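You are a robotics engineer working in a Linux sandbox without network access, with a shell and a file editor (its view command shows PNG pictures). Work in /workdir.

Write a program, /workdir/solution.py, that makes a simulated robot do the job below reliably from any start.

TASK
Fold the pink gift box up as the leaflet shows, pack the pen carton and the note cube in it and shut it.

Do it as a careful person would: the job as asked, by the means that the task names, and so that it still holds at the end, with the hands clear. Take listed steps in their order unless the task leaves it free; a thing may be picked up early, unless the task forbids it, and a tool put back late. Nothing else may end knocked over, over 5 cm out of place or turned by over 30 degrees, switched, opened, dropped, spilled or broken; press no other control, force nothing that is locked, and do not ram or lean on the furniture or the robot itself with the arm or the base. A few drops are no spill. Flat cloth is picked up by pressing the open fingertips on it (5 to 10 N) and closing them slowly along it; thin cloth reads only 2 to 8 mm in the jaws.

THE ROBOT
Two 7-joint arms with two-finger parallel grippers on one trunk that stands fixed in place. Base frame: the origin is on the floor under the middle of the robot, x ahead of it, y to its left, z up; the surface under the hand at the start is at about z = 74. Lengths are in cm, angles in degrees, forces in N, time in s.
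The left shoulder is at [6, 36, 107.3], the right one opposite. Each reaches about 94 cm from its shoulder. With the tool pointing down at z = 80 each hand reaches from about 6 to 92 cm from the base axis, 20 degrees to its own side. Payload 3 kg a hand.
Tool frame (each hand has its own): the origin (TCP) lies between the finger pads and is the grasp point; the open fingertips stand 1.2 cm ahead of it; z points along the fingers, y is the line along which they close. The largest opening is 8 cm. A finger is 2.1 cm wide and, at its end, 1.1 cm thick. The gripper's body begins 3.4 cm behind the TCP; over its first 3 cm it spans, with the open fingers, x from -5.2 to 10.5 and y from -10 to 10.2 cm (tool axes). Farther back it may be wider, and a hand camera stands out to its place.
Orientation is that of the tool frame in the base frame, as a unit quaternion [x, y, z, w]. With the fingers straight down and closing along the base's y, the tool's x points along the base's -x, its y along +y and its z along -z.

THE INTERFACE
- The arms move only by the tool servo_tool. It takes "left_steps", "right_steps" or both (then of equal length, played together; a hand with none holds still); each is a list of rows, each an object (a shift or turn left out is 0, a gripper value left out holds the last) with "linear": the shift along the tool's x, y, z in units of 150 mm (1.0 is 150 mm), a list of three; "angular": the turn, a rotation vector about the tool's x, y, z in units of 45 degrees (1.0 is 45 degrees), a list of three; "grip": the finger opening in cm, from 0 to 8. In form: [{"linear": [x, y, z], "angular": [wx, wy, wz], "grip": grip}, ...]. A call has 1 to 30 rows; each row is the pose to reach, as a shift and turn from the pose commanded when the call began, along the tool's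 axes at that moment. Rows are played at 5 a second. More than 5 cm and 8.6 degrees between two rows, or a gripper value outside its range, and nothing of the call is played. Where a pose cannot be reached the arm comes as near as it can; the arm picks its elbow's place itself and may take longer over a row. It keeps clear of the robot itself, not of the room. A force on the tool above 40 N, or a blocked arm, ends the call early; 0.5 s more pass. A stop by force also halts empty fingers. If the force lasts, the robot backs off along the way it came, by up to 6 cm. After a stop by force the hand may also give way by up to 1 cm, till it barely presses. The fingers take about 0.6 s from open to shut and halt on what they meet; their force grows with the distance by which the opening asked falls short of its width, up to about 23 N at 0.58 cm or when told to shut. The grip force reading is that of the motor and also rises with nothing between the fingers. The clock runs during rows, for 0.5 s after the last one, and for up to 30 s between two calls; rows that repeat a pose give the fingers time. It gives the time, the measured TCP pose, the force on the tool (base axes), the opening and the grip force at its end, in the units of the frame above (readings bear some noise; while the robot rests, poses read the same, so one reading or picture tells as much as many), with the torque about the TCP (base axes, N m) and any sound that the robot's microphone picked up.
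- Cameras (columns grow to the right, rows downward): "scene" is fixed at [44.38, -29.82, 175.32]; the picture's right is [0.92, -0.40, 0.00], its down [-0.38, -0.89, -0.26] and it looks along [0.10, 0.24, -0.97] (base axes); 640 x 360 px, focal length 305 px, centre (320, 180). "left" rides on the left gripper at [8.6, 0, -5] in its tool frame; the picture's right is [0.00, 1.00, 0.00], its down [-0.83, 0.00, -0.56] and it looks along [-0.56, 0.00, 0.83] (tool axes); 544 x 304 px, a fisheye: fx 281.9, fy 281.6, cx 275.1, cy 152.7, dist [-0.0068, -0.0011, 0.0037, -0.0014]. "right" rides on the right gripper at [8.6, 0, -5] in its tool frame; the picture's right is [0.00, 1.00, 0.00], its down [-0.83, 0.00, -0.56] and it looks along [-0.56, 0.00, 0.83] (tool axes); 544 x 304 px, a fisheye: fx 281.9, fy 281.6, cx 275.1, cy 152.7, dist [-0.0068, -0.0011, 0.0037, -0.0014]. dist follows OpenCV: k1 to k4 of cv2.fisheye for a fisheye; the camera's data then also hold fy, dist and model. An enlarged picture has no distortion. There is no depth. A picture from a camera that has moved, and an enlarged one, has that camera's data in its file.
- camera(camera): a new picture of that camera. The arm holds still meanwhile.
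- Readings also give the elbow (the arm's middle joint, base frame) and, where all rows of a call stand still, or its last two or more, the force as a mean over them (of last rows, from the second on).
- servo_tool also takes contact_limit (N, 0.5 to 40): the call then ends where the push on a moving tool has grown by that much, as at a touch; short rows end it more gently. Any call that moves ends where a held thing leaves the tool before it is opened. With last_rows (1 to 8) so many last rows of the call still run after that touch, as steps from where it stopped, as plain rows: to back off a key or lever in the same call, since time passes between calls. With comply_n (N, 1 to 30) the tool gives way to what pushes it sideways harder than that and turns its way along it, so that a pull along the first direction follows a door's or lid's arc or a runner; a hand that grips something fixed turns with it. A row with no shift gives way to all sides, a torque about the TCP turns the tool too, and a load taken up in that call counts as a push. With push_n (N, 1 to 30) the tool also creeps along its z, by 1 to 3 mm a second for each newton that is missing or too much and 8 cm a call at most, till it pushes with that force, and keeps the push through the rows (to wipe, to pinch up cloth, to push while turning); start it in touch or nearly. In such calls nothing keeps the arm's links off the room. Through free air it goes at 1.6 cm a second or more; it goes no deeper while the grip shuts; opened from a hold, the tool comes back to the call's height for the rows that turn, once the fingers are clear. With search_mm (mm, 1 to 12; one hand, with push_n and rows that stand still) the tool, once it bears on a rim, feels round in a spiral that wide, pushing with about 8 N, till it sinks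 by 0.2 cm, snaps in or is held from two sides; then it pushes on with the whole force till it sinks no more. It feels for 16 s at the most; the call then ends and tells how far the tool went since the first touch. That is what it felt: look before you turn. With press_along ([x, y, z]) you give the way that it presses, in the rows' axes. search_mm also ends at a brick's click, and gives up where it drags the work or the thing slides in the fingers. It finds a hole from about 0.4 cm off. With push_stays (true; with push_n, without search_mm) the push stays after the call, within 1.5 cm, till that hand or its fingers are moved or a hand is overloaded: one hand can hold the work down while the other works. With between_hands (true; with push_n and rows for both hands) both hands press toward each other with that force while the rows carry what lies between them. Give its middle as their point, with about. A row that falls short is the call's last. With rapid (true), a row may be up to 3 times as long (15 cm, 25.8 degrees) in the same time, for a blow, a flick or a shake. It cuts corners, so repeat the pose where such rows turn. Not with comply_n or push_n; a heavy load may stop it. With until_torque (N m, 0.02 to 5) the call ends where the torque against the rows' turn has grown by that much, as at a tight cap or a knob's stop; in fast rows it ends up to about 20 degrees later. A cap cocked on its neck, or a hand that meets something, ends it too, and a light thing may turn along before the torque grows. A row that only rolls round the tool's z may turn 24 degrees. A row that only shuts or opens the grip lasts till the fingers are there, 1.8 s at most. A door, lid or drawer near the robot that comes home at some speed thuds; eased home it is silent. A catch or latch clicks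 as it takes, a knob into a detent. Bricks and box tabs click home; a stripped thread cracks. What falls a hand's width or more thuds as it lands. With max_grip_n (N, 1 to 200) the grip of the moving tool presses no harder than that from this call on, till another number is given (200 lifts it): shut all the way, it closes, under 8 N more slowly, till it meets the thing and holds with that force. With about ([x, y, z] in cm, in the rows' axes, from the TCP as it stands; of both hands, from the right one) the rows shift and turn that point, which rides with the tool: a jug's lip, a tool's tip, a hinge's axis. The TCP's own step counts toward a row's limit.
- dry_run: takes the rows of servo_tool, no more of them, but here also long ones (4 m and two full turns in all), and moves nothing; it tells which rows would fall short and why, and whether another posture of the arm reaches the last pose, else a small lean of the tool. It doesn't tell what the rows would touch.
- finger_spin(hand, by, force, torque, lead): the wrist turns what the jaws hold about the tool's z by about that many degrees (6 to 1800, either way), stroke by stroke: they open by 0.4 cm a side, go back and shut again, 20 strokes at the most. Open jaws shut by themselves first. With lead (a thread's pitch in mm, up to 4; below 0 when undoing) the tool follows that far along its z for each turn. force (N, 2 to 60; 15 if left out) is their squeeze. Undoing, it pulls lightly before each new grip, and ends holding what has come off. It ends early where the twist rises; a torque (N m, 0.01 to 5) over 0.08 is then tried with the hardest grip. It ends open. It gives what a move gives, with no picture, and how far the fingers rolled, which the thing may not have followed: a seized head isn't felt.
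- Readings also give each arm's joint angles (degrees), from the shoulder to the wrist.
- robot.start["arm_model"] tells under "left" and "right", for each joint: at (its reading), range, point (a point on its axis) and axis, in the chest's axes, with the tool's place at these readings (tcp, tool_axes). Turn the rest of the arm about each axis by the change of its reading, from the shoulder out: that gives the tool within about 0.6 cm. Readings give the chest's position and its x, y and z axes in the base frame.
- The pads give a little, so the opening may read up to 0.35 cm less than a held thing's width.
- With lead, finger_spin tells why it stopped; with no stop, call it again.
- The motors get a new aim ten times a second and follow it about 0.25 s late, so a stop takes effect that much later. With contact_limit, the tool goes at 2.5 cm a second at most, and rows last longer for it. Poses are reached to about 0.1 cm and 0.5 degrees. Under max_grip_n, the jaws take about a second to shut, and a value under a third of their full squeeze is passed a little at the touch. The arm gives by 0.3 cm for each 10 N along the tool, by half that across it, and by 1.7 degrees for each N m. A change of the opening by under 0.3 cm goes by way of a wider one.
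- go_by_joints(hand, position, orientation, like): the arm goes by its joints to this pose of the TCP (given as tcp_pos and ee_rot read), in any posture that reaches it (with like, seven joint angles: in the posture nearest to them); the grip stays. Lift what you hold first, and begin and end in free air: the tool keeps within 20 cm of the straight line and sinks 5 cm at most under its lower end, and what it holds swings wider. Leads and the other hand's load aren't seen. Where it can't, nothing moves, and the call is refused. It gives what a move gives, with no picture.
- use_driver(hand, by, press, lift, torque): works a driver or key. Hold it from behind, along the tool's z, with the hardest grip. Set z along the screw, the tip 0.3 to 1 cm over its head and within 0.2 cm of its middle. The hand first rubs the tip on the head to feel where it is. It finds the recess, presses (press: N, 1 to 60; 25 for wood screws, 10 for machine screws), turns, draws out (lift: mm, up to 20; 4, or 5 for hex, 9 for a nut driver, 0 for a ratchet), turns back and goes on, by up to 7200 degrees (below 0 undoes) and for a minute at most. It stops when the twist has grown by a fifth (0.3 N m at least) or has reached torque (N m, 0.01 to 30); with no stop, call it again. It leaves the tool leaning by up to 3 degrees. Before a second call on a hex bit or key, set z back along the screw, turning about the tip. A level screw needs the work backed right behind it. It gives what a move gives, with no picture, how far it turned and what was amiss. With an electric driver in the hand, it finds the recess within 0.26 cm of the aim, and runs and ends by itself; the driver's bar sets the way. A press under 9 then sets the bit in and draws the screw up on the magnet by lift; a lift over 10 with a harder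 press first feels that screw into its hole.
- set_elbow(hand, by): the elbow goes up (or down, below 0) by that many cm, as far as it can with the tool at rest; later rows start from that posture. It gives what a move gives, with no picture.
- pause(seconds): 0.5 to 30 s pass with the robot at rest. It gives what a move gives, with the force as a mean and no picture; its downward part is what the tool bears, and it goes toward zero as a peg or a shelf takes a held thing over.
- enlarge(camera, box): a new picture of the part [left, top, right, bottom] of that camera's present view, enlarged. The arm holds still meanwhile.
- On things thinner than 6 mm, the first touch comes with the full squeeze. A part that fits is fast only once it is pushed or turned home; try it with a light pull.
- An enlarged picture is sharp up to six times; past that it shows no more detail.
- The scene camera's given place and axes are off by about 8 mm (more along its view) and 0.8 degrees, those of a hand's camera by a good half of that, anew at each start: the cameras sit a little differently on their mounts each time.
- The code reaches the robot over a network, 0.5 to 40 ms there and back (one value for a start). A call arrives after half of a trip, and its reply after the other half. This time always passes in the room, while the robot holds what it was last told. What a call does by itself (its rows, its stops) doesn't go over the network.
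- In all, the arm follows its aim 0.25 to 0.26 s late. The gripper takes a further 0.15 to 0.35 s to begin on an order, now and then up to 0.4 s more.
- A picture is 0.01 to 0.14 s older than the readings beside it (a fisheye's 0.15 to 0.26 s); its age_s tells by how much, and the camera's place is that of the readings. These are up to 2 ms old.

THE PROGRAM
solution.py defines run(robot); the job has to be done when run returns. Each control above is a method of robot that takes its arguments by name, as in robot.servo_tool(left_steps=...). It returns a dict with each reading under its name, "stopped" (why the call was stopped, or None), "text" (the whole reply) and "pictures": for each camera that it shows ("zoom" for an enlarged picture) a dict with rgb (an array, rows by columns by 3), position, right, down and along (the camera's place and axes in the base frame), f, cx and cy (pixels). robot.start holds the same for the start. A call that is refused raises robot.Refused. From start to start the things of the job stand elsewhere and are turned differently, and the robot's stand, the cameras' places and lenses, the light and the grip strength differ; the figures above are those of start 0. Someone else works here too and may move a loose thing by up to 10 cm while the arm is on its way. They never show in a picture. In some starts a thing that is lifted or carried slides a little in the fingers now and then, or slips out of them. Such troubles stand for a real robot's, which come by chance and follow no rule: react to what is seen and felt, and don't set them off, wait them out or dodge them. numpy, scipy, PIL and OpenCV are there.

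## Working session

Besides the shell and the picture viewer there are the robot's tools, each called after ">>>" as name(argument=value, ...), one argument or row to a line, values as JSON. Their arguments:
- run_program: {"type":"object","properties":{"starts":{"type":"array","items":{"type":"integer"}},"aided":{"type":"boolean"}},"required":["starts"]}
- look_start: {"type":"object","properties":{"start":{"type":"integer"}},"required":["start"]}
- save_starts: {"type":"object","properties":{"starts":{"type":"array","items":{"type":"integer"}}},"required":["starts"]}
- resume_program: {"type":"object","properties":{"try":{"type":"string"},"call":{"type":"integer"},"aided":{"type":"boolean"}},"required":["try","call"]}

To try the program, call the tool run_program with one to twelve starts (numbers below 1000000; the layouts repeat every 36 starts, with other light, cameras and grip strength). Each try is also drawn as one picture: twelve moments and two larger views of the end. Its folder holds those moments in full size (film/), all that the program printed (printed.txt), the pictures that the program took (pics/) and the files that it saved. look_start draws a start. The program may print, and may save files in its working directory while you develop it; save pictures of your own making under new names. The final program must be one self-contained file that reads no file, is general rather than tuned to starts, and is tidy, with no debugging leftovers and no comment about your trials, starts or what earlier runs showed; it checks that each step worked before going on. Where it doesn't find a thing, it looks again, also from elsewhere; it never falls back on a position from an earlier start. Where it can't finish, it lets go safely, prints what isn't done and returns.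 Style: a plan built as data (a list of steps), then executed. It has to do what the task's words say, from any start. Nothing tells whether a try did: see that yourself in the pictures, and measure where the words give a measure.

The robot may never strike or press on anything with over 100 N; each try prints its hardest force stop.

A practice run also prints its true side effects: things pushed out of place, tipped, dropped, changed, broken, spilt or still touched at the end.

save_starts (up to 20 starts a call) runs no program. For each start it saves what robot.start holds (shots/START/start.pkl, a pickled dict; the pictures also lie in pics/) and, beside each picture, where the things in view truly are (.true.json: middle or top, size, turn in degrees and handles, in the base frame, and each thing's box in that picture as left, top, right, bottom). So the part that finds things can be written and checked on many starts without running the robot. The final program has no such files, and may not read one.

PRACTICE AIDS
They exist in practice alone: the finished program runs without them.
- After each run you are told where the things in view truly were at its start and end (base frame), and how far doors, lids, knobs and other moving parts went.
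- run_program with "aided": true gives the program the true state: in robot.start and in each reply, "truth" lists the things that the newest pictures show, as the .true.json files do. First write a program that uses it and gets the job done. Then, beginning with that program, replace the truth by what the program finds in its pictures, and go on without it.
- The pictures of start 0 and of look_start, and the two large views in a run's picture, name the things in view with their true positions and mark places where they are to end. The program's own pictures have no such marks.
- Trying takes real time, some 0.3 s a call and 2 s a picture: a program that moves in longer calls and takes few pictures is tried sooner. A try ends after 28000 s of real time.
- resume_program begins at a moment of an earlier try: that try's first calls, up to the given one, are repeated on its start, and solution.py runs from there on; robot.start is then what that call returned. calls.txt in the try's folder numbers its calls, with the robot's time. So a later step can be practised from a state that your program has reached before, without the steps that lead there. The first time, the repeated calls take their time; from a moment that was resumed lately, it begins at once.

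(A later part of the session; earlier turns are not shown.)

>>> run_program(
  starts=[58,36,37,43,44,45,46,47],
  aided=true,
)

```text
start 58: the program ran to its end; ended at 273 s after 134 calls; force stops 0; side effects: desk set front is still touched; picture: runs/085_start58/film.png
truly, at the start (base frame, cm): pink gift box middle [59.1, -1.4, 74.1], turned -154.0 degrees; pen carton middle [45.5, 24.5, 74.8], turned 151.0 degrees; pink gift box inside top [59.3, -1.8, 74.3], turned -154.0 degrees; note cube middle [41.2, -33.6, 75.2], turned -138.0 degrees; pink gift box right lid wing middle [57.1, -21.7, 74.1], turned to 0.0 degrees (shut 90.0, open 0.0); pink gift box right back ear middle [52.0, -14.4, 74.1], turned to 0.0 degrees (shut 90.0, open 0.0); pink gift box lid middle [66.6, -16.8, 74.1], turned to -0.0 degrees (shut 90.0, open 0.0); pink gift box tuck flap middle [70.2, -24.1, 74.1], turned to -0.0 degrees (shut 90.0, open 0.0); pink gift box back wall middle [62.9, -9.2, 74.1], turned to -0.0 degrees (shut 90.0, open 0.0); pink gift box right outer wall middle [47.8, -7.0, 74.1], turned to -0.0 degrees (shut 90.0, open 0.0); pink gift box right wall top middle [45.0, -8.3, 74.1], turned to 0.0 degrees (shut 90.0, open 0.0); pink gift box front wall middle [55.3, 6.3, 74.1], turned to 0.0 degrees (shut 90.0, open 0.0); pink gift box right inner wall middle [42.3, -9.7, 74.1], turned to 0.0 degrees (shut 90.0, open 0.0); pink gift box left lid wing middle [76.3, -12.3, 74.1], turned to 0.0 degrees (shut 90.0, open 0.0); pink gift box left front ear middle [66.2, 11.5, 74.1], turned to -0.0 degrees (shut 90.0, open 0.0); pink gift box right front ear middle [44.5, 0.9, 74.1], turned to -0.0 degrees (shut 90.0, open 0.0)
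truly, at the end (base frame, cm): pink gift box middle [53.5, -0.1, 74.2], turned -90.0 degrees; pen carton middle [72.5, 28.0, 74.8], turned 90.0 degrees; pink gift box inside top [53.9, -0.1, 74.3], turned -90.0 degrees; pink gift box right front ear middle [47.5, -12.2, 76.8], turned to -1.0 degrees (shut 90.0, open 0.0); pink gift box front wall middle [47.5, -0.1, 76.9], turned to 87.9 degrees (shut 90.0, open 0.0); pink gift box right outer wall middle [53.6, -12.7, 74.2], turned to 0.1 degrees (shut 90.0, open 0.0); pink gift box right wall top middle [53.6, -15.8, 74.2], turned to -0.3 degrees (shut 90.0, open 0.0); pink gift box right inner wall middle [53.6, -18.8, 74.2], turned to 0.3 degrees (shut 90.0, open 0.0); pink gift box right back ear middle [60.1, -12.1, 76.7], turned to -1.1 degrees (shut 90.0, open 0.0); pink gift box back wall middle [60.1, -0.1, 76.9], turned to 76.8 degrees (shut 90.0, open 0.0); pink gift box right lid wing middle [61.7, -10.8, 85.3], turned to 0.1 degrees (shut 90.0, open 0.0); pink gift box lid middle [61.6, -0.1, 85.2], turned to 4.0 degrees (shut 90.0, open 0.0); pink gift box left front ear middle [47.5, 12.0, 76.8], turned to -1.0 degrees (shut 90.0, open 0.0); pink gift box left outer wall middle [53.5, 12.5, 74.2], turned to 0.1 degrees (shut 90.0, open 0.0); pink gift box tuck flap middle [62.9, -0.1, 93.2], turned to 1.5 degrees (shut 90.0, open 0.0); pink gift box left back ear middle [60.1, 12.0, 76.7], turned to -1.1 degrees (shut 90.0, open 0.0)
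truly, parts that move: pink gift box right lid wing turns from 90 (shut) to 0 (open) degrees: 0 at the start, 0 to 0.1 on the way, 0.1 at the end; pink gift box right back ear turns from 90 (shut) to 0 (open) degrees: 0 at the start, -3.9 to 0.1 on the way, -1.1 at the end; pink gift box lid turns from 90 (shut) to 0 (open) degrees: -0 at the start, -0.2 to 15.2 on the way, 4 at the end; pink gift box tuck flap turns from 90 (shut) to 0 (open) degrees: -0 at the start, -0 to 2.1 on the way, 1.5 at the end; pink gift box back wall turns from 90 (shut) to 0 (open) degrees: -0 at the start, -0 to 137.1 on the way, 76.8 at the end; pink gift box right outer wall turns from 90 (shut) to 0 (open) degrees: -0 at the start, -0 to 0.3 on the way, 0.1 at the end; pink gift box right wall top turns from 90 (shut) to 0 (open) degrees: 0 at the start, -0.3 to 0.1 on the way, -0.3 at the end; pink gift box front wall turns from 90 (shut) to 0 (open) degrees: 0 at the start, 0 to 138.3 on the way, 87.9 at the end

start 36: the program ran to its end; ended at 234 s after 115 calls; force stops 0; side effects: desk set front is still touched; picture: runs/085_start36/film.png
truly, at the start (base frame, cm): pink gift box middle [61.7, -3.5, 74.1], turned -118.0 degrees; pen carton middle [63.6, 27.3, 74.8], turned -48.0 degrees; pink gift box inside top [62.0, -3.7, 74.3], turned -118.0 degrees; note cube middle [65.4, -44.6, 75.2], turned 3.0 degrees; pink gift box left inner wall middle [70.6, 12.9, 74.1], turned to 0.0 degrees (shut 90.0, open 0.0); pink gift box left wall top middle [69.1, 10.3, 74.1], turned to 0.0 degrees (shut 90.0, open 0.0); pink gift box left front ear middle [59.9, 11.2, 74.1], turned to -0.0 degrees (shut 90.0, open 0.0); pink gift box left outer wall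 middle [67.7, 7.6, 74.1], turned to -0.0 degrees (shut 90.0, open 0.0); small bagged notepad middle [58.5, -74.0, 78.4], turned -90.0 degrees; pink gift box left back ear middle [74.9, 3.1, 74.1], turned to 0.0 degrees (shut 90.0, open 0.0); small bagged notepad middle [62.5, -74.0, 78.4], turned -90.0 degrees; pink gift box front wall middle [54.1, 0.6, 74.1], turned to 0.0 degrees (shut 90.0, open 0.0); square bagged notepad middle [66.5, -74.0, 79.6], turned -90.0 degrees; hook ticket middle [80.6, 50.0, 77.0], turned -90.0 degrees; header sign middle [68.5, -62.5, 78.8], turned 0.0 degrees; pink gift box left lid wing middle [82.0, -2.3, 74.1], turned to 0.0 degrees (shut 90.0, open 0.0)
truly, at the end (base frame, cm): pink gift box middle [56.8, 0.0, 74.2], turned -90.0 degrees; pen carton middle [76.0, 27.3, 74.8], turned -90.0 degrees; pink gift box inside top [57.2, 0.0, 74.3], turned -90.0 degrees; note cube middle [65.4, -44.6, 75.2], turned 3.0 degrees; pink gift box right front ear middle [50.8, -12.1, 76.8], turned to -1.1 degrees (shut 90.0, open 0.0); pink gift box front wall middle [50.8, 0.0, 76.9], turned to 88.0 degrees (shut 90.0, open 0.0); pink gift box right outer wall middle [56.8, -12.6, 74.2], turned to 0.1 degrees (shut 90.0, open 0.0); pink gift box right wall top middle [56.8, -15.7, 74.2], turned to -0.3 degrees (shut 90.0, open 0.0); pink gift box right inner wall middle [56.9, -18.7, 74.2], turned to 0.3 degrees (shut 90.0, open 0.0); pink gift box right back ear middle [63.4, -12.1, 76.7], turned to -1.2 degrees (shut 90.0, open 0.0); pink gift box back wall middle [63.3, 0.0, 76.9], turned to 77.3 degrees (shut 90.0, open 0.0); pink gift box right lid wing middle [64.9, -10.7, 85.3], turned to 0.0 degrees (shut 90.0, open 0.0); pink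 gift box lid middle [64.8, 0.0, 85.2], turned to 3.7 degrees (shut 90.0, open 0.0); pink gift box left front ear middle [50.8, 12.1, 76.8], turned to -1.1 degrees (shut 90.0, open 0.0); pink gift box left outer wall middle [56.8, 12.6, 74.2], turned to 0.1 degrees (shut 90.0, open 0.0); pink gift box tuck flap middle [66.1, 0.0, 93.2], turned to 1.5 degrees (shut 90.0, open 0.0)
truly, parts that move: pink gift box left inner wall turns from 90 (shut) to 0 (open) degrees: 0 at the start, 0 to 0.1 on the way, 0.1 at the end; pink gift box left wall top turns from 90 (shut) to 0 (open) degrees: 0 at the start, -0.1 to 0 on the way, -0.1 at the end; pink gift box left front ear turns from 90 (shut) to 0 (open) degrees: -0 at the start, -6.8 to -0 on the way, -1.1 at the end; pink gift box left outer wall turns from 90 (shut) to 0 (open) degrees: -0 at the start, -0 to 0.6 on the way, 0.1 at the end; pink gift box left back ear turns from 90 (shut) to 0 (open) degrees: 0 at the start, -1.2 to 0.5 on the way, -1.2 at the end; pink gift box front wall turns from 90 (shut) to 0 (open) degrees: 0 at the start, 0 to 139.4 on the way, 88 at the end; pink gift box left lid wing turns from 90 (shut) to 0 (open) degrees: 0 at the start, 0 to 1 on the way, 0.9 at the end; pink gift box right inner wall turns from 90 (shut) to 0 (open) degrees: 0 at the start, 0 to 0.3 on the way, 0.3 at the end

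start 37: the program ran to its end; ended at 243 s after 117 calls; force stops 0; side effects: desk set front is still touched; picture: runs/085_start37/film.png
truly, at the start (base frame, cm): pink gift box middle [61.4, 15.4, 74.1], turned -133.0 degrees; pen carton middle [57.4, 44.2, 74.8], turned -43.0 degrees; pink gift box inside top [61.7, 15.2, 74.3], turned -133.0 degrees; note cube middle [56.7, -11.3, 75.2], turned 112.0 degrees; pink gift box right lid wing middle [66.9, -4.2, 74.1], turned to 0.0 degrees (shut 90.0, open 0.0); pink gift box right back ear middle [59.5, 0.8, 74.1], turned to 0.0 degrees (shut 90.0, open 0.0); pink gift box left front ear middle [63.4, 30.1, 74.1], turned to -0.0 degrees (shut 90.0, open 0.0); pink gift box right inner wall middle [48.8, 1.7, 74.1], turned to 0.0 degrees (shut 90.0, open 0.0); pink gift box right wall top middle [50.8, 3.9, 74.1], turned to 0.0 degrees (shut 90.0, open 0.0); pink gift box right outer wall middle [52.9, 6.2, 74.1], turned to -0.0 degrees (shut 90.0, open 0.0); pink gift box front wall middle [55.1, 21.3, 74.1], turned to 0.0 degrees (shut 90.0, open 0.0); pink gift box lid middle [74.1, 3.8, 74.1], turned to -0.0 degrees (shut 90.0, open 0.0); pink gift box left wall top middle [72.1, 27.0, 74.1], turned to 0.0 degrees (shut 90.0, open 0.0); pink gift box left outer wall middle [70.0, 24.7, 74.1], turned to -0.0 degrees (shut 90.0, open 0.0); pink gift box left inner wall middle [74.1, 29.2, 74.1], turned to 0.0 degrees (shut 90.0, open 0.0); pink gift box tuck flap middle [80.0, -1.7, 74.1], turned to -0.0 degrees (shut 90.0, open 0.0)
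truly, at the end (base frame, cm): pink gift box middle [55.0, 0.0, 74.2], turned -90.0 degrees; pen carton middle [57.4, 44.2, 74.8], turned -43.0 degrees; pink gift box inside top [55.4, 0.0, 74.3], turned -90.0 degrees; note cube middle [70.4, -28.4, 75.2], turned 90.0 degrees; pink gift box right front ear middle [48.9, -12.1, 76.8], turned to -1.1 degrees (shut 90.0, open 0.0); pink gift box front wall middle [49.0, 0.0, 76.9], turned to 88.0 degrees (shut 90.0, open 0.0); pink gift box right outer wall middle [54.9, -12.6, 74.2], turned to 0.2 degrees (shut 90.0, open 0.0); pink gift box right wall top middle [54.9, -15.7, 74.2], turned to -0.3 degrees (shut 90.0, open 0.0); pink gift box right inner wall middle [54.9, -18.7, 74.2], turned to 0.2 degrees (shut 90.0, open 0.0); pink gift box right back ear middle [61.5, -12.1, 76.7], turned to -1.1 degrees (shut 90.0, open 0.0); pink gift box back wall middle [61.5, 0.0, 76.8], turned to 76.6 degrees (shut 90.0, open 0.0); pink gift box right lid wing middle [63.4, -10.8, 85.3], turned to 0.1 degrees (shut 90.0, open 0.0); pink gift box lid middle [63.4, -0.1, 85.1], turned to 0.9 degrees (shut 90.0, open 0.0); pink gift box left front ear middle [49.0, 12.1, 76.8], turned to -1.1 degrees (shut 90.0, open 0.0); pink gift box left outer wall middle [55.0, 12.6, 74.2], turned to 0.2 degrees (shut 90.0, open 0.0); pink gift box left back ear middle [61.6, 12.0, 76.7], turned to -1.1 degrees (shut 90.0, open 0.0)
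truly, parts that move: pink gift box right lid wing turns from 90 (shut) to 0 (open) degrees: 0 at the start, 0 to 0.1 on the way, 0.1 at the end; pink gift box right back ear turns from 90 (shut) to 0 (open) degrees: 0 at the start, -4 to 0.1 on the way, -1.1 at the end; pink gift box left front ear turns from 90 (shut) to 0 (open) degrees: -0 at the start, -8.7 to -0 on the way, -1.1 at the end; pink gift box right inner wall turns from 90 (shut) to 0 (open) degrees: 0 at the start, 0 to 0.3 on the way, 0.2 at the end; pink gift box right wall top turns from 90 (shut) to 0 (open) degrees: 0 at the start, -0.3 to 0 on the way, -0.3 at the end; pink gift box right outer wall turns from 90 (shut) to 0 (open) degrees: -0 at the start, -0 to 0.3 on the way, 0.2 at the end; pink gift box front wall turns from 90 (shut) to 0 (open) degrees: 0 at the start, 0 to 140.4 on the way, 88 at the end; pink gift box lid turns from 90 (shut) to 0 (open) degrees: -0 at the start, -0.2 to 13.7 on the way, 0.9 at the end

start 43: the program ran to its end; ended at 248 s after 125 calls; force stops 0; side effects: desk set front is still touched; picture: runs/085_start43/film.png
truly, at the start (base frame, cm): pink gift box middle [54.7, 10.8, 74.1], turned -103.0 degrees; pen carton middle [62.6, 46.2, 74.8], turned -105.0 degrees; pink gift box inside top [55.1, 10.7, 74.3], turned -103.0 degrees; note cube middle [47.0, -18.4, 75.2], turned 5.0 degrees; pink gift box right inner wall middle [50.6, -7.5, 74.1], turned to 0.0 degrees (shut 90.0, open 0.0); pink gift box right wall top middle [51.3, -4.6, 74.1], turned to 0.0 degrees (shut 90.0, open 0.0); pink gift box right back ear middle [60.4, -2.9, 74.1], turned to 0.0 degrees (shut 90.0, open 0.0); pink gift box right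 outer wall middle [51.9, -1.5, 74.1], turned to -0.0 degrees (shut 90.0, open 0.0); crayon box middle [59.1, 78.5, 79.7], turned -84.0 degrees; pink gift box right lid wing middle [69.2, -3.5, 74.1], turned to 0.0 degrees (shut 90.0, open 0.0); pink gift box right front ear middle [43.7, 0.8, 74.1], turned to -0.0 degrees (shut 90.0, open 0.0); header sign middle [58.5, -42.5, 78.8], turned 0.0 degrees; pink gift box back wall middle [63.2, 8.9, 74.1], turned to -0.0 degrees (shut 90.0, open 0.0); sign holder middle [58.5, -42.5, 75.0], turned -90.0 degrees; pink gift box lid middle [71.4, 7.0, 74.1], turned to -0.0 degrees (shut 90.0, open 0.0); pink gift box front wall middle [46.3, 12.6, 74.1], turned to 0.0 degrees (shut 90.0, open 0.0)
truly, at the end (base frame, cm): pink gift box middle [55.1, 5.6, 74.1], turned -90.0 degrees; pen carton middle [62.9, 45.8, 74.8], turned -180.0 degrees; pink gift box inside top [55.5, 5.6, 74.3], turned -90.0 degrees; pink gift box right front ear middle [49.1, -6.5, 76.8], turned to -1.0 degrees (shut 90.0, open 0.0); pink gift box front wall middle [49.1, 5.6, 76.9], turned to 88.3 degrees (shut 90.0, open 0.0); pink gift box right outer wall middle [55.2, -7.0, 74.2], turned to 0.1 degrees (shut 90.0, open 0.0); pink gift box right wall top middle [55.2, -10.0, 74.2], turned to -0.2 degrees (shut 90.0, open 0.0); pink gift box right inner wall middle [55.2, -13.1, 74.2], turned to 0.2 degrees (shut 90.0, open 0.0); pink gift box right back ear middle [61.7, -6.4, 76.7], turned to -1.2 degrees (shut 90.0, open 0.0); pink gift box back wall middle [61.6, 5.7, 76.8], turned to 76.6 degrees (shut 90.0, open 0.0); pink gift box right lid wing middle [63.6, -5.0, 85.3], turned to 0.0 degrees (shut 90.0, open 0.0); pink gift box lid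 middle [63.5, 5.7, 85.1], turned to 0.9 degrees (shut 90.0, open 0.0); pink gift box left front ear middle [49.0, 17.7, 76.8], turned to -1.0 degrees (shut 90.0, open 0.0); pink gift box left outer wall middle [55.0, 18.2, 74.2], turned to 0.1 degrees (shut 90.0, open 0.0); pink gift box left back ear middle [61.6, 17.8, 76.7], turned to -1.2 degrees (shut 90.0, open 0.0); pink gift box tuck flap middle [65.2, 5.7, 93.1], turned to 1.4 degrees (shut 90.0, open 0.0)
truly, parts that move: pink gift box right inner wall turns from 90 (shut) to 0 (open) degrees: 0 at the start, 0 to 0.4 on the way, 0.2 at the end; pink gift box right wall top turns from 90 (shut) to 0 (open) degrees: 0 at the start, -0.4 to 0 on the way, -0.2 at the end; pink gift box right back ear turns from 90 (shut) to 0 (open) degrees: 0 at the start, -5 to 0.1 on the way, -1.2 at the end; pink gift box right outer wall turns from 90 (shut) to 0 (open) degrees: -0 at the start, -0 to 0.3 on the way, 0.1 at the end; pink gift box right lid wing turns from 90 (shut) to 0 (open) degrees: 0 at the start, 0 to 0 on the way, 0 at the end; pink gift box right front ear turns from 90 (shut) to 0 (open) degrees: -0 at the start, -12.3 to -0 on the way, -1 at the end; pink gift box back wall turns from 90 (shut) to 0 (open) degrees: -0 at the start, -0 to 137.9 on the way, 76.6 at the end; pink gift box lid turns from 90 (shut) to 0 (open) degrees: -0 at the start, -0.2 to 14.6 on the way, 0.9 at the end

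start 44: the program ran to its end; ended at 240 s after 112 calls; force stops 0; side effects: desk set front is still touched; picture: runs/085_start44/film.png
truly, at the start (base frame, cm): pink gift box middle [44.5, 6.1, 74.1], turned -93.0 degrees; pen carton middle [66.5, 27.7, 74.8], turned -132.0 degrees; pink gift box inside top [44.9, 6.1, 74.3], turned -93.0 degrees; note cube middle [40.2, -30.6, 75.2], turned 105.0 degrees; pink gift box left wall top middle [45.3, 21.8, 74.1], turned to 0.0 degrees (shut 90.0, open 0.0); pink gift box left outer wall middle [45.2, 18.7, 74.1], turned to -0.0 degrees (shut 90.0, open 0.0); pink gift box left inner wall middle [45.5, 24.8, 74.1], turned to 0.0 degrees (shut 90.0, open 0.0); pink gift box left back ear middle [53.6, 17.8, 74.1], turned to 0.0 degrees (shut 90.0, open 0.0); pink gift box left front ear middle [36.6, 18.6, 74.1], turned to -0.0 degrees (shut 90.0, open 0.0); pink gift box left lid wing middle [62.3, 15.9, 74.1], turned to 0.0 degrees (shut 90.0, open 0.0); pink gift box back wall middle [53.2, 5.7, 74.1], turned to -0.0 degrees (shut 90.0, open 0.0); pink gift box front wall middle [35.9, 6.5, 74.1], turned to -0.0 degrees (shut 90.0, open 0.0); pink gift box lid middle [61.7, 5.3, 74.1], turned to -0.0 degrees (shut 90.0, open 0.0); pink gift box right inner wall middle [43.6, -12.6, 74.1], turned to 0.0 degrees (shut 90.0, open 0.0); pink gift box right back ear middle [52.4, -6.4, 74.1], turned to 0.0 degrees (shut 90.0, open 0.0); pink gift box right lid wing middle [61.3, -5.5, 74.1], turned to 0.0 degrees (shut 90.0, open 0.0)
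truly, at the end (base frame, cm): pink gift box middle [50.1, -0.1, 74.2], turned -90.0 degrees; pen carton middle [69.2, 29.4, 74.8], turned 90.0 degrees; pink gift box inside top [50.5, -0.1, 74.3], turned -90.0 degrees; pink gift box right front ear middle [44.0, -12.2, 76.8], turned to -1.0 degrees (shut 90.0, open 0.0); pink gift box front wall middle [44.1, -0.1, 76.9], turned to 88.1 degrees (shut 90.0, open 0.0); pink gift box right outer wall middle [50.1, -12.7, 74.2], turned to 0.1 degrees (shut 90.0, open 0.0); pink gift box right wall top middle [50.1, -15.8, 74.2], turned to -0.3 degrees (shut 90.0, open 0.0); pink gift box right back ear middle [56.6, -12.2, 76.7], turned to -1.2 degrees (shut 90.0, open 0.0); pink gift box right inner wall middle [50.1, -18.8, 74.2], turned to 0.3 degrees (shut 90.0, open 0.0); pink gift box back wall middle [56.6, -0.1, 76.8], turned to 77.0 degrees (shut 90.0, open 0.0); pink gift box right lid wing middle [58.4, -10.8, 85.3], turned to 0.1 degrees (shut 90.0, open 0.0); pink gift box lid middle [58.4, -0.1, 85.1], turned to 1.0 degrees (shut 90.0, open 0.0); pink gift box left front ear middle [44.1, 12.0, 76.8], turned to -1.0 degrees (shut 90.0, open 0.0); pink gift box left outer wall middle [50.1, 12.5, 74.2], turned to 0.4 degrees (shut 90.0, open 0.0); pink gift box left back ear middle [56.7, 12.0, 76.7], turned to -1.2 degrees (shut 90.0, open 0.0); pink gift box tuck flap middle [60.1, -0.1, 93.1], turned to 1.4 degrees (shut 90.0, open 0.0)
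truly, parts that move: pink gift box left wall top turns from 90 (shut) to 0 (open) degrees: 0 at the start, 0 to 0.1 on the way, 0.1 at the end; pink gift box left outer wall turns from 90 (shut) to 0 (open) degrees: -0 at the start, -0 to 1.6 on the way, 0.4 at the end; pink gift box left inner wall turns from 90 (shut) to 0 (open) degrees: 0 at the start, 0 to 0 on the way, 0 at the end; pink gift box left back ear turns from 90 (shut) to 0 (open) degrees: 0 at the start, -1.2 to 1 on the way, -1.2 at the end; pink gift box left front ear turns from 90 (shut) to 0 (open) degrees: -0 at the start, -13.1 to -0 on the way, -1 at the end; pink gift box left lid wing turns from 90 (shut) to 0 (open) degrees: 0 at the start, 0 to 1.1 on the way, 1.1 at the end; pink gift box back wall turns from 90 (shut) to 0 (open) degrees: -0 at the start, -0 to 137.9 on the way, 77 at the end; pink gift box front wall turns from 90 (shut) to 0 (open) degrees: -0 at the start, -0 to 142.5 on the way, 88.1 at the end

start 45: the program ran to its end; ended at 248 s after 125 calls; force stops 0; side effects: desk set front is still touched; picture: runs/085_start45/film.png
truly, at the start (base frame, cm): pink gift box middle [49.8, 5.7, 74.1], turned -97.0 degrees; pen carton middle [47.7, 36.8, 74.8], turned 135.0 degrees; pink gift box inside top [50.2, 5.6, 74.3], turned -97.0 degrees; note cube middle [42.0, -29.1, 75.2], turned 71.0 degrees; pink gift box left inner wall middle [52.2, 24.2, 74.1], turned to 0.0 degrees (shut 90.0, open 0.0); pink gift box left wall top middle [51.9, 21.2, 74.1], turned to 0.0 degrees (shut 90.0, open 0.0); pink gift box right inner wall middle [47.4, -12.9, 74.1], turned to 0.0 degrees (shut 90.0, open 0.0); pink gift box left outer wall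 middle [51.5, 18.2, 74.1], turned to -0.0 degrees (shut 90.0, open 0.0); pink gift box right wall top middle [47.8, -9.9, 74.1], turned to 0.0 degrees (shut 90.0, open 0.0); pink gift box left front ear middle [42.9, 18.8, 74.1], turned to -0.0 degrees (shut 90.0, open 0.0); pink gift box right back ear middle [56.7, -7.4, 74.1], turned to 0.0 degrees (shut 90.0, open 0.0); pink gift box right outer wall middle [48.2, -6.8, 74.1], turned to -0.0 degrees (shut 90.0, open 0.0); pink gift box left back ear middle [59.8, 16.6, 74.1], turned to 0.0 degrees (shut 90.0, open 0.0); pink gift box right lid wing middle [65.6, -7.2, 74.1], turned to 0.0 degrees (shut 90.0, open 0.0); pink gift box right front ear middle [39.8, -5.2, 74.1], turned to -0.0 degrees (shut 90.0, open 0.0); pink gift box left lid wing middle [68.4, 14.1, 74.1], turned to 0.0 degrees (shut 90.0, open 0.0)
truly, at the end (base frame, cm): pink gift box middle [52.5, -0.1, 74.2], turned -90.0 degrees; pen carton middle [47.5, 38.5, 74.8], turned 180.0 degrees; pink gift box inside top [52.9, -0.1, 74.3], turned -90.0 degrees; note cube middle [40.5, -38.9, 75.2], turned 90.0 degrees; pink gift box right front ear middle [46.5, -12.2, 76.8], turned to -0.9 degrees (shut 90.0, open 0.0); pink gift box front wall middle [46.5, -0.1, 76.9], turned to 87.9 degrees (shut 90.0, open 0.0); pink gift box right outer wall middle [52.5, -12.7, 74.2], turned to 0.2 degrees (shut 90.0, open 0.0); pink gift box right wall top middle [52.5, -15.8, 74.2], turned to -0.3 degrees (shut 90.0, open 0.0); pink gift box right inner wall middle [52.6, -18.8, 74.2], turned to 0.3 degrees (shut 90.0, open 0.0); pink gift box right back ear middle [59.1, -12.2, 76.7], turned to -1.3 degrees (shut 90.0, open 0.0); pink gift box back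 wall middle [59.1, -0.1, 76.8], turned to 76.1 degrees (shut 90.0, open 0.0); pink gift box right lid wing middle [60.6, -10.8, 85.3], turned to 0.0 degrees (shut 90.0, open 0.0); pink gift box lid middle [60.5, -0.1, 85.2], turned to 6.0 degrees (shut 90.0, open 0.0); pink gift box left front ear middle [46.5, 12.0, 76.8], turned to -0.9 degrees (shut 90.0, open 0.0); pink gift box left outer wall middle [52.5, 12.5, 74.2], turned to 0.3 degrees (shut 90.0, open 0.0); pink gift box tuck flap middle [61.6, -0.1, 93.2], turned to 1.5 degrees (shut 90.0, open 0.0)
truly, parts that move: pink gift box left inner wall turns from 90 (shut) to 0 (open) degrees: 0 at the start, 0 to 0.1 on the way, 0.1 at the end; pink gift box left wall top turns from 90 (shut) to 0 (open) degrees: 0 at the start, 0 to 0 on the way, 0 at the end; pink gift box right inner wall turns from 90 (shut) to 0 (open) degrees: 0 at the start, 0 to 0.4 on the way, 0.3 at the end; pink gift box left outer wall turns from 90 (shut) to 0 (open) degrees: -0 at the start, -0 to 0.4 on the way, 0.3 at the end; pink gift box right wall top turns from 90 (shut) to 0 (open) degrees: 0 at the start, -0.3 to 0 on the way, -0.3 at the end; pink gift box left front ear turns from 90 (shut) to 0 (open) degrees: -0 at the start, -8 to -0 on the way, -0.9 at the end; pink gift box right back ear turns from 90 (shut) to 0 (open) degrees: 0 at the start, -2.1 to 0.1 on the way, -1.3 at the end; pink gift box right outer wall turns from 90 (shut) to 0 (open) degrees: -0 at the start, -0 to 0.2 on the way, 0.2 at the end

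start 46: the program ran to its end; ended at 256 s after 128 calls; force stops 0; side effects: desk set front is still touched; picture: runs/085_start46/film.png
truly, at the start (base frame, cm): pink gift box middle [51.7, 0.5, 74.1], turned -125.0 degrees; pen carton middle [61.9, 36.9, 74.8], turned 61.0 degrees; pink gift box inside top [52.0, 0.3, 74.3], turned -125.0 degrees; note cube middle [46.0, -26.1, 75.2], turned -48.0 degrees; pink gift box right lid wing middle [59.5, -18.2, 74.1], turned to 0.0 degrees (shut 90.0, open 0.0); pink gift box tuck flap middle [72.2, -14.1, 74.1], turned to -0.0 degrees (shut 90.0, open 0.0); pink gift box lid middle [65.6, -9.4, 74.1], turned to -0.0 degrees (shut 90.0, open 0.0); pink gift box right back ear middle [51.6, -14.3, 74.1], turned to 0.0 degrees (shut 90.0, open 0.0); pink gift box back wall middle [58.7, -4.5, 74.1], turned to -0.0 degrees (shut 90.0, open 0.0); pink gift box left lid wing middle [71.9, -0.8, 74.1], turned to 0.0 degrees (shut 90.0, open 0.0); pink gift box left inner wall middle [62.5, 15.8, 74.1], turned to 0.0 degrees (shut 90.0, open 0.0); pink gift box right outer wall middle [44.3, -9.8, 74.1], turned to -0.0 degrees (shut 90.0, open 0.0); pink gift box left wall top middle [60.8, 13.3, 74.1], turned to 0.0 degrees (shut 90.0, open 0.0); pink gift box right wall top middle [42.6, -12.3, 74.1], turned to 0.0 degrees (shut 90.0, open 0.0); pink gift box left front ear middle [51.7, 15.3, 74.1], turned to -0.0 degrees (shut 90.0, open 0.0); pink gift box left outer wall middle [59.0, 10.8, 74.1], turned to -0.0 degrees (shut 90.0, open 0.0)
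truly, at the end (base frame, cm): pink gift box middle [55.0, -0.1, 74.1], turned -90.0 degrees; pen carton middle [47.4, 38.6, 74.8], turned 0.0 degrees; pink gift box inside top [55.4, -0.1, 74.3], turned -90.0 degrees; pink gift box right front ear middle [49.0, -12.2, 76.8], turned to -1.0 degrees (shut 90.0, open 0.0); pink gift box front wall middle [49.0, -0.1, 76.9], turned to 87.9 degrees (shut 90.0, open 0.0); pink gift box right outer wall middle [55.1, -12.7, 74.2], turned to 0.1 degrees (shut 90.0, open 0.0); pink gift box right wall top middle [55.1, -15.8, 74.2], turned to -0.4 degrees (shut 90.0, open 0.0); pink gift box right inner wall middle [55.1, -18.8, 74.2], turned to 0.3 degrees (shut 90.0, open 0.0); pink gift box right back ear middle [61.6, -12.1, 76.7], turned to -1.1 degrees (shut 90.0, open 0.0); pink gift box back wall middle [61.5, -0.1, 76.8], turned to 77.2 degrees (shut 90.0, open 0.0); pink gift box right lid wing middle [63.1, -10.8, 85.3], turned to 0.2 degrees (shut 90.0, open 0.0); pink gift box lid middle [63.1, 0.0, 85.2], turned to 3.5 degrees (shut 90.0, open 0.0); pink gift box left front ear middle [49.0, 12.0, 76.8], turned to -1.0 degrees (shut 90.0, open 0.0); pink gift box left outer wall middle [55.0, 12.5, 74.2], turned to 0.4 degrees (shut 90.0, open 0.0); pink gift box tuck flap middle [64.3, 0.0, 93.2], turned to 1.5 degrees (shut 90.0, open 0.0); pink gift box left back ear middle [61.5, 12.0, 76.7], turned to -1.1 degrees (shut 90.0, open 0.0)
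truly, parts that move: pink gift box right lid wing turns from 90 (shut) to 0 (open) degrees: 0 at the start, 0 to 0.2 on the way, 0.2 at the end; pink gift box tuck flap turns from 90 (shut) to 0 (open) degrees: -0 at the start, -0 to 2 on the way, 1.5 at the end; pink gift box lid turns from 90 (shut) to 0 (open) degrees: -0 at the start, -0.3 to 15.2 on the way, 3.5 at the end; pink gift box right back ear turns from 90 (shut) to 0 (open) degrees: 0 at the start, -3.8 to 0.2 on the way, -1.1 at the end; pink gift box back wall turns from 90 (shut) to 0 (open) degrees: -0 at the start, -0 to 137.1 on the way, 77.2 at the end; pink gift box left lid wing turns from 90 (shut) to 0 (open) degrees: 0 at the start, 0 to 1.2 on the way, 1.1 at the end; pink gift box left inner wall turns from 90 (shut) to 0 (open) degrees: 0 at the start, 0 to 0.1 on the way, 0.1 at the end; pink gift box right outer wall turns from 90 (shut) to 0 (open) degrees: -0 at the start, -0 to 0.5 on the way, 0.1 at the end

start 47: the program ran to its end; ended at 240 s after 122 calls; force stops 0; side effects: none; picture: runs/085_start47/film.png
truly, at the start (base frame, cm): pink gift box middle [55.0, -5.7, 74.1], turned -97.0 degrees; pen carton middle [57.6, 25.2, 74.8], turned 177.0 degrees; pink gift box inside top [55.4, -5.8, 74.3], turned -97.0 degrees; note cube middle [66.1, -30.0, 75.2], turned 160.0 degrees; pink gift box left inner wall middle [57.2, 12.9, 74.1], turned to 0.0 degrees (shut 90.0, open 0.0); pink gift box left wall top middle [56.9, 9.8, 74.1], turned to 0.0 degrees (shut 90.0, open 0.0); pink gift box left outer wall middle [56.5, 6.8, 74.1], turned to -0.0 degrees (shut 90.0, open 0.0); pink gift box left front ear middle [48.0, 7.3, 74.1], turned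 to -0.0 degrees (shut 90.0, open 0.0); pink gift box right inner wall middle [52.7, -24.3, 74.1], turned to 0.0 degrees (shut 90.0, open 0.0); pink gift box right wall top middle [53.1, -21.3, 74.1], turned to 0.0 degrees (shut 90.0, open 0.0); header sign middle [58.5, -52.5, 78.8], turned 0.0 degrees; pink gift box left back ear middle [64.9, 5.2, 74.1], turned to 0.0 degrees (shut 90.0, open 0.0); pink gift box right outer wall middle [53.4, -18.2, 74.1], turned to -0.0 degrees (shut 90.0, open 0.0); pink gift box right back ear middle [62.0, -18.8, 74.1], turned to 0.0 degrees (shut 90.0, open 0.0); pink gift box right front ear middle [45.0, -16.7, 74.1], turned to -0.0 degrees (shut 90.0, open 0.0); sign holder middle [58.5, -52.5, 75.0], turned -90.0 degrees
truly, at the end (base frame, cm): pink gift box middle [46.8, 0.3, 74.2], turned -90.0 degrees; pen carton middle [55.4, 39.0, 74.8], turned -180.0 degrees; pink gift box inside top [47.2, 0.3, 74.3], turned -90.0 degrees; note cube middle [64.4, -38.4, 75.2], turned -180.0 degrees; pink gift box left inner wall middle [46.9, 19.0, 74.2], turned to 0.0 degrees (shut 90.0, open 0.0); pink gift box right inner wall middle [46.8, -18.4, 74.2], turned to 0.4 degrees (shut 90.0, open 0.0); pink gift box right front ear middle [40.5, -11.8, 76.8], turned to -0.9 degrees (shut 90.0, open 0.0); pink gift box left front ear middle [40.5, 12.4, 76.8], turned to -0.9 degrees (shut 90.0, open 0.0); pink gift box left wall top middle [46.9, 16.0, 74.2], turned to -0.0 degrees (shut 90.0, open 0.0); pink gift box right wall top middle [46.8, -15.4, 74.2], turned to 0.0 degrees (shut 90.0, open 0.0); pink gift box left outer wall middle [46.9, 12.9, 74.2], turned to 0.1 degrees (shut 90.0, open 0.0); pink gift box right outer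 wall middle [46.8, -12.3, 74.2], turned to -0.1 degrees (shut 90.0, open 0.0); pink gift box left back ear middle [55.2, 12.4, 75.1], turned to 1.1 degrees (shut 90.0, open 0.0); pink gift box right back ear middle [55.2, -11.8, 75.0], turned to 0.2 degrees (shut 90.0, open 0.0); pink gift box left lid wing middle [63.5, 11.0, 77.9], turned to 1.3 degrees (shut 90.0, open 0.0); pink gift box right lid wing middle [63.5, -10.4, 77.9], turned to 0.2 degrees (shut 90.0, open 0.0)
truly, parts that move: pink gift box left inner wall turns from 90 (shut) to 0 (open) degrees: 0 at the start, 0 to 0.1 on the way, 0 at the end; pink gift box left wall top turns from 90 (shut) to 0 (open) degrees: 0 at the start, -0.1 to 0 on the way, -0 at the end; pink gift box left outer wall turns from 90 (shut) to 0 (open) degrees: -0 at the start, -0 to 2.2 on the way, 0.1 at the end; pink gift box left front ear turns from 90 (shut) to 0 (open) degrees: -0 at the start, -6 to -0 on the way, -0.9 at the end; pink gift box right inner wall turns from 90 (shut) to 0 (open) degrees: 0 at the start, 0 to 0.5 on the way, 0.4 at the end; pink gift box right wall top turns from 90 (shut) to 0 (open) degrees: 0 at the start, -0.1 to 0.1 on the way, 0 at the end; pink gift box left back ear turns from 90 (shut) to 0 (open) degrees: 0 at the start, 0 to 2.5 on the way, 1.1 at the end; pink gift box right outer wall turns from 90 (shut) to 0 (open) degrees: -0 at the start, -0.6 to 0.1 on the way, -0.1 at the end
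FAILED stand the back wall up front and back wall do not stand
```

```bash
cd /workdir; dev/s.sh 8
```

```text
runs/085_start36
== 0 look over the table after call 0 t=0 box(61.7, -3.5, -118.0, 0) 
   places [[57.6, 0.0], [55.2, 0.0], [56.8, 0.0]]
== 4 lift the front wall after call 50 t=76.4 box(57.5, -2.7, -91.0, 0) 
== END 115 234.2 box(56.8, 0.0, -90.0, 0) bw=77 fw=88 lfe=-1 l=4 rbe=-1 rfe=-1 tf=2
runs/085_start37
== 0 look over the table after call 0 t=0 box(61.4, 15.4, -133.0, 0) 
   places [[52.6, 0.0], [50.2, 0.0], [55.0, 0.0]]
== 4 lift the front wall after call 52 t=80.0 box(52.5, 5.0, -90.0, 0) 
== END 117 242.8 box(55.0, 0.0, -90.0, 0) bw=77 fw=88 lbe=-1 lfe=-1 l=1 rbe=-1 rfe=-1
runs/085_start43
== 0 look over the table after call 0 t=0 box(54.7, 10.8, -103.0, 0) 
   places [[48.2, 5.5], [47.0, 5.5], [55.0, 5.5]]
== 4 lift the front wall after call 60 t=89.2 box(48.2, 6.8, -90.0, 0) 
== END 125 248.0 box(55.1, 5.6, -90.0, 0) bw=77 fw=88 lbe=-1 lfe=-1 l=1 rbe=-1 rfe=-1
runs/085_start44
== 0 look over the table after call 0 t=0 box(44.5, 6.1, -93.0, 0) 
   places [[40.2, 0.0], [43.0, 0.0], [50.0, 0.0]]
== 4 lift the front wall after call 46 t=75.1 box(40.1, 1.2, -90.0, 0) 
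== END 112 239.5 box(50.1, -0.1, -90.0, 0) bw=77 fw=88 lbe=-1 lfe=-1 l=1 rbe=-1 rfe=-1
runs/085_start45
== 0 look over the table after call 0 t=0 box(49.8, 5.7, -97.0, 0) 
   places [[42.6, 0.0], [45.5, 0.0], [52.5, 0.0]]
== 4 lift the front wall after call 59 t=85.7 box(42.6, 1.1, -90.0, 0) 
== END 125 248.2 box(52.5, -0.1, -90.0, 0) bw=76 fw=88 lfe=-1 l=6 rbe=-1 rfe=-1 tf=2
runs/085_start46
== 0 look over the table after call 0 t=0 box(51.7, 0.5, -125.0, 0) 
   places [[42.6, 0.0], [47.0, 0.0], [55.0, 0.0]]
== 4 lift the front wall after call 62 t=93.1 box(42.6, -0.6, -90.0, 0) 
== END 128 256.5 box(55.0, -0.1, -90.0, 0) bw=77 fw=88 lfe=-1 l=4 rbe=-1 rfe=-1 tf=2
runs/085_start47
== 0 look over the table after call 0 t=0 box(55.0, -5.7, -97.0, 0) 
   places [[48.2, 0.5], [47.0, 0.5], [55.0, 0.5]]
== 4 lift the front wall after call 68 t=94.7 box(48.1, -0.6, -91.0, 0) 
== 8 stand the back wall up after call 112 t=198.8 box(46.8, 0.3, -90.0, 0) fw=81 lbe=1 lfe=-1 rfe=-1 row=-1
  #113 l(-2.9,28.9,13.7) g0.01 [rF[3 -6 25]] l=0
  #114 l(-2.8,28.9,4.7) g0.01 [rF[4 -6 24]] 
  #115 l(-2.9,-9.9,11.0) g0.01 [rF[3 -5 25]] 
  #117 l(-26.5,14.3,25.3) g0.01 [rF[3 -5 23]] 
  #118 r(24.2,-4.3,15.7) g7.07 
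  #119 l(-26.9,-4.7,24.0) g7.98 r(27.2,-5.0,23.9) g7.99 
  #120 r(27.2,-5.0,23.9) g7.99 
    fit_box [46.7 0.4 -90.1] err [-0.1 0.1 -0.1] share 0.65 {'front': 77, 'back': 19, 'lid': 56}
FAILED 8 stand the back wall up Failed('front and back wall do not stand') 

runs/085_start58
== 0 look over the table after call 0 t=0 box(59.1, -1.4, -154.0, 0) 
   places [[43.2, 0.0], [46.5, 0.0], [53.5, 0.0]]
== 4 lift the front wall after call 69 t=111.7 box(42.9, -1.3, -91.0, 0) lfe=1
== END 134 272.7 box(53.5, -0.1, -90.0, 0) bw=77 fw=88 lfe=-1 l=4 rbe=-1 rfe=-1 tf=2
```

```bash
cd /workdir; sed -n '/^== 6/,$p' runs/085_start47/log.txt | cut -c1-170; for d in runs/085_start4[3456] runs/082_start53; do grep -A4 '^== 8' $d/log.txt | cut -c1-120| sed -n '1p;3p'; sed -n '/^== 6/,/^== 7/p' $d/log.txt | grep -E "fit_box|bw=" | cut -c1-130; done; ls runs/085_start47/film
```

```text
== 6 bend the back crease after call 90 t=143.8 box(47.3, 0.3, -90.0, 2) bw=1 fw=60
  #91 l(-8.1,9.2,5.9) g0.0 
  #92 l(-8.3,9.1,1.8) g0.0 
  #93 l(-8.0,9.0,0.62) F[-4 0 9] g0.0 
  #94 l(-7.9,9.0,0.57) F[-5 -2 14] g0.0 
  #95 [lF[-1 0 15]] r(7.6,1.0,12.9) F[2 -3 1] g0.23 box(50.2, 0.0, -88.0, 54) bw=53 fw=57 lbe=2 llw=2 low=2 l=2
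  #96 [lF[-2 1 13]] r(7.6,-4.7,7.7) g0.23 box(48.0, 0.1, -89.0, 22) bw=21 fw=61
  #97 l(-7.8,8.7,2.0) g0.0 box(48.2, -0.1, -90.0, 21) 
  #98 l(-17.9,-0.0,20.1) g8.0 
  #99 r(7.5,-6.7,2.6) F[0 1 4] g0.23 box(47.7, 0.1, -92.0, 0) 
    fit_box [47.7 0.2 -91.6] err [0 0.1 0.4] share 0.76 {'back': 20}
== 7 stand the front wall up after call 100 t=163.2 box(47.7, 0.1, -92.0, 0) bw=20 fw=61 lbe=1 low=1
  #101 r(7.5,-5.2,2.5) F[1 1 8] g0.23 box(46.7, 0.3, -90.0, 0) fw=120
  #102 l(-7.5,-3.7,5.8) g0.01 [rF[2 0 10]] 
  #103 l(-7.3,-3.6,5.0) g0.01 [rF[0 0 10]] 
  #104 r(7.5,-5.2,2.5) F[0 -1 12] g0.23 
  #105 r(7.5,-5.3,2.5) g2.45 
  #106 [lF[-1 -1 4]] r(7.4,-2.5,7.0) g2.45 fw=118
  #107 r(18.6,-0.1,9.8) g7.04 
  #108 l(-7.3,-2.0,3.8) F[-2 -3 7] g0.01 fw=138 lfe=-4 rfe=-4
  #109 [lF[0 -1 7]] r(18.5,0.9,1.5) g7.04 lfe=-6 rfe=-6
  #110 [lF[1 0 6]] r(18.7,1.0,0.46) F[3 -6 25] g7.08 
  #112 l(-7.5,-7.1,10.4) g0.01 [rF[3 -7 25]] fw=81 lfe=-1 rfe=-1
== 8 stand the back wall up after call 112 t=198.8 box(46.8, 0.3, -90.0, 0) fw=81 lbe=1 lfe=-1 rfe=-1 row=-1
  #113 l(-2.9,28.9,13.7) g0.01 [rF[3 -6 25]] l=0
  #114 l(-2.8,28.9,4.7) g0.01 [rF[4 -6 24]] 
  #115 l(-2.9,-9.9,11.0) g0.01 [rF[3 -5 25]] 
  #117 l(-26.5,14.3,25.3) g0.01 [rF[3 -5 23]] 
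  #118 r(24.2,-4.3,15.7) g7.07 
  #119 l(-26.9,-4.7,24.0) g7.98 r(27.2,-5.0,23.9) g7.99 
  #120 r(27.2,-5.0,23.9) g7.99 
    fit_box [46.7 0.4 -90.1] err [-0.1 0.1 -0.1] share 0.65 {'front': 77, 'back': 19, 'lid': 56}
FAILED 8 stand the back wall up Failed('front and back wall do not stand') 
== 8 stand the back wall up after call 104 t=192.7 box(47.0, 5.5, -90.0, 0) fw=85 lbe=1 lfe=-1 rfe=-1
  #106 l(-2.7,28.8,5.0) g0.01 [rF[1 2 24]] 
  #87 [lF[1 -4 18]] r(7.4,1.0,12.9) g0.26 box(50.1, 5.5, -89.0, 58) bw=56 fw=53 l=2
  #88 [lF[1 -2 16]] r(7.4,-4.9,8.2) F[-2 2 -1] g0.26 box(47.8, 5.6, -90.0, 27) bw=26 fw=55
  #91 r(7.4,-6.9,2.8) g0.26 box(47.3, 5.6, -91.0, 1) bw=21 fw=60
    fit_box [47.3 5.4 -90.4] err [0 -0.2 0.6] share 0.76 {'back': 21}
== 7 stand the front wall up after call 92 t=157.7 box(47.3, 5.6, -91.0, 1) bw=21 fw=60 lbe=1 low=1
== 8 stand the back wall up after call 91 t=182.4 box(43.1, -0.2, -91.0, 0) fw=83 lbe=1 lfe=-1 rfe=-1
  #93 l(-3.0,29.0,5.1) g0.02 [rF[5 -2 20]] 
  #74 [lF[-2 -1 16]] r(7.3,0.8,12.7) F[3 -2 0] g0.24 box(46.0, -0.1, -90.0, 58) bw=57 fw=54
  #75 [lF[-2 -1 15]] r(7.3,-5.0,7.7) g0.24 box(43.7, 0.0, -90.0, 25) bw=25 fw=58 low=2
  #78 r(7.4,-7.0,2.4) g0.24 box(43.2, -0.1, -91.0, 0) bw=22 fw=62
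    fit_box [43.1 -0.2 -90.7] err [-0.1 -0.1 0.3] share 0.81 {'back': 21}
== 7 stand the front wall up after call 79 t=146.8 box(43.2, -0.1, -91.0, 0) bw=22 fw=62 lbe=1 low=1
== 8 stand the back wall up after call 103 t=190.7 box(45.5, -0.2, -90.0, 0) fw=83 lbe=1 lfe=-1 rfe=-1
  #105 l(-2.9,29.3,4.9) g0.02 [rF[2 -4 18]] 
== 6 bend the back crease after call 81 t=135.6 box(45.5, -0.2, -90.0, 1) bw=1 fw=61
  #86 [lF[1 -4 17]] r(7.5,0.6,12.9) g0.26 box(48.4, -0.2, -89.0, 57) bw=53 fw=54 l=4
  #87 [lF[0 -2 16]] r(7.4,-5.0,7.9) F[-5 5 -3] g0.26 box(46.2, -0.1, -90.0, 26) bw=25 fw=56 l=1
  #90 r(7.5,-7.1,2.5) g0.26 box(45.7, -0.3, -91.0, 0) bw=20 fw=61
    fit_box [45.5 -0.1 -90.5] err [-0.2 0.2 0.5] share 0.80 {'back': 19}
== 7 stand the front wall up after call 91 t=155.2 box(45.7, -0.3, -91.0, 0) bw=20 fw=61 lbe=1
== 8 stand the back wall up after call 107 t=198.7 box(47.0, -0.3, -90.0, 0) fw=83 lbe=1 lfe=-1 rfe=-1
  #109 l(-3.0,29.3,4.7) g0.0 [rF[-1 -4 21]] 
  #90 [lF[0 -3 17]] r(7.6,0.7,12.9) F[2 -2 -1] g0.26 box(49.9, -0.4, -89.0, 56) bw=52 fw=55 l=4
  #91 [lF[0 -2 14]] r(7.4,-5.0,8.0) F[-2 4 -2] g0.26 box(47.7, -0.3, -90.0, 26) bw=25 l=1
  #94 r(7.6,-7.1,2.5) g0.26 box(47.2, -0.4, -91.0, 0) bw=19 fw=62
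    fit_box [47.1 -0.3 -90.7] err [-0.1 0.1 0.3] share 0.79 {'back': 19}
== 7 stand the front wall up after call 95 t=163.6 box(47.2, -0.4, -91.0, 0) bw=19 fw=62 lbe=1 low=1
== 8 stand the back wall up after call 119 t=229.3 box(49.7, -0.3, -90.0, 0) fw=83 lbe=1 lfe=-1 rfe=-1
  #121 l(-3.0,29.2,4.8) g0.01 [rF[4 -4 16]] 
  #102 [lF[0 -3 14]] r(7.6,0.8,12.7) g0.24 box(52.8, -0.3, -90.0, 57) bw=55 fw=54 l=3
  #103 [lF[0 -2 12]] r(7.5,-5.0,7.7) F[-2 4 -1] g0.24 box(50.5, -0.2, -91.0, 25) bw=25 fw=56 l=1
  #106 r(7.5,-6.9,2.5) g0.24 box(50.1, -0.3, -91.0, 1) bw=20 fw=61
    fit_box [50 -0.2 -90.6] err [-0.1 0.1 0.4] share 0.80 {'back': 20}
== 7 stand the front wall up after call 107 t=194.4 box(50.1, -0.3, -91.0, 1) bw=20 fw=61 lbe=1 low=1
00_0s.png
01_26s.png
02_37s.png
03_53s.png
04_73s.png
05_86s.png
06_108s.png
07_123s.png
08_150s.png
09_179s.png
10_210s.png
11_240s.png
```

```bash
cd /workdir; ls runs/085_start47/pics | tail -8; python3 -c "
from PIL import Image
import glob
a=Image.open('runs/085_start47/film/10_210s.png'); b=Image.open('runs/085_start47/film/11_240s.png')
P=sorted(glob.glob('runs/085_start47/pics/*.png'))[-2:]
im=Image.new('RGB',(1280,680)); im.paste(a.resize((640,360)),(0,0)); im.paste(b.resize((640,360)),(640,0))
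for i,p in enumerate(P): im.paste(Image.open(p),(640*i,370))
im.save('dev/v.png')"; grep -h "lid_\|^== END" runs/085_start47/log.txt | head -3; tail -3 runs/085_start47/printed.txt | cut -c1-300
```

```text
103_left.json
103_left.png
121_left.json
121_left.png
148_left.json
148_left.png
149_right.json
149_right.png
FAILED stand the back wall up front and back wall do not stand
```

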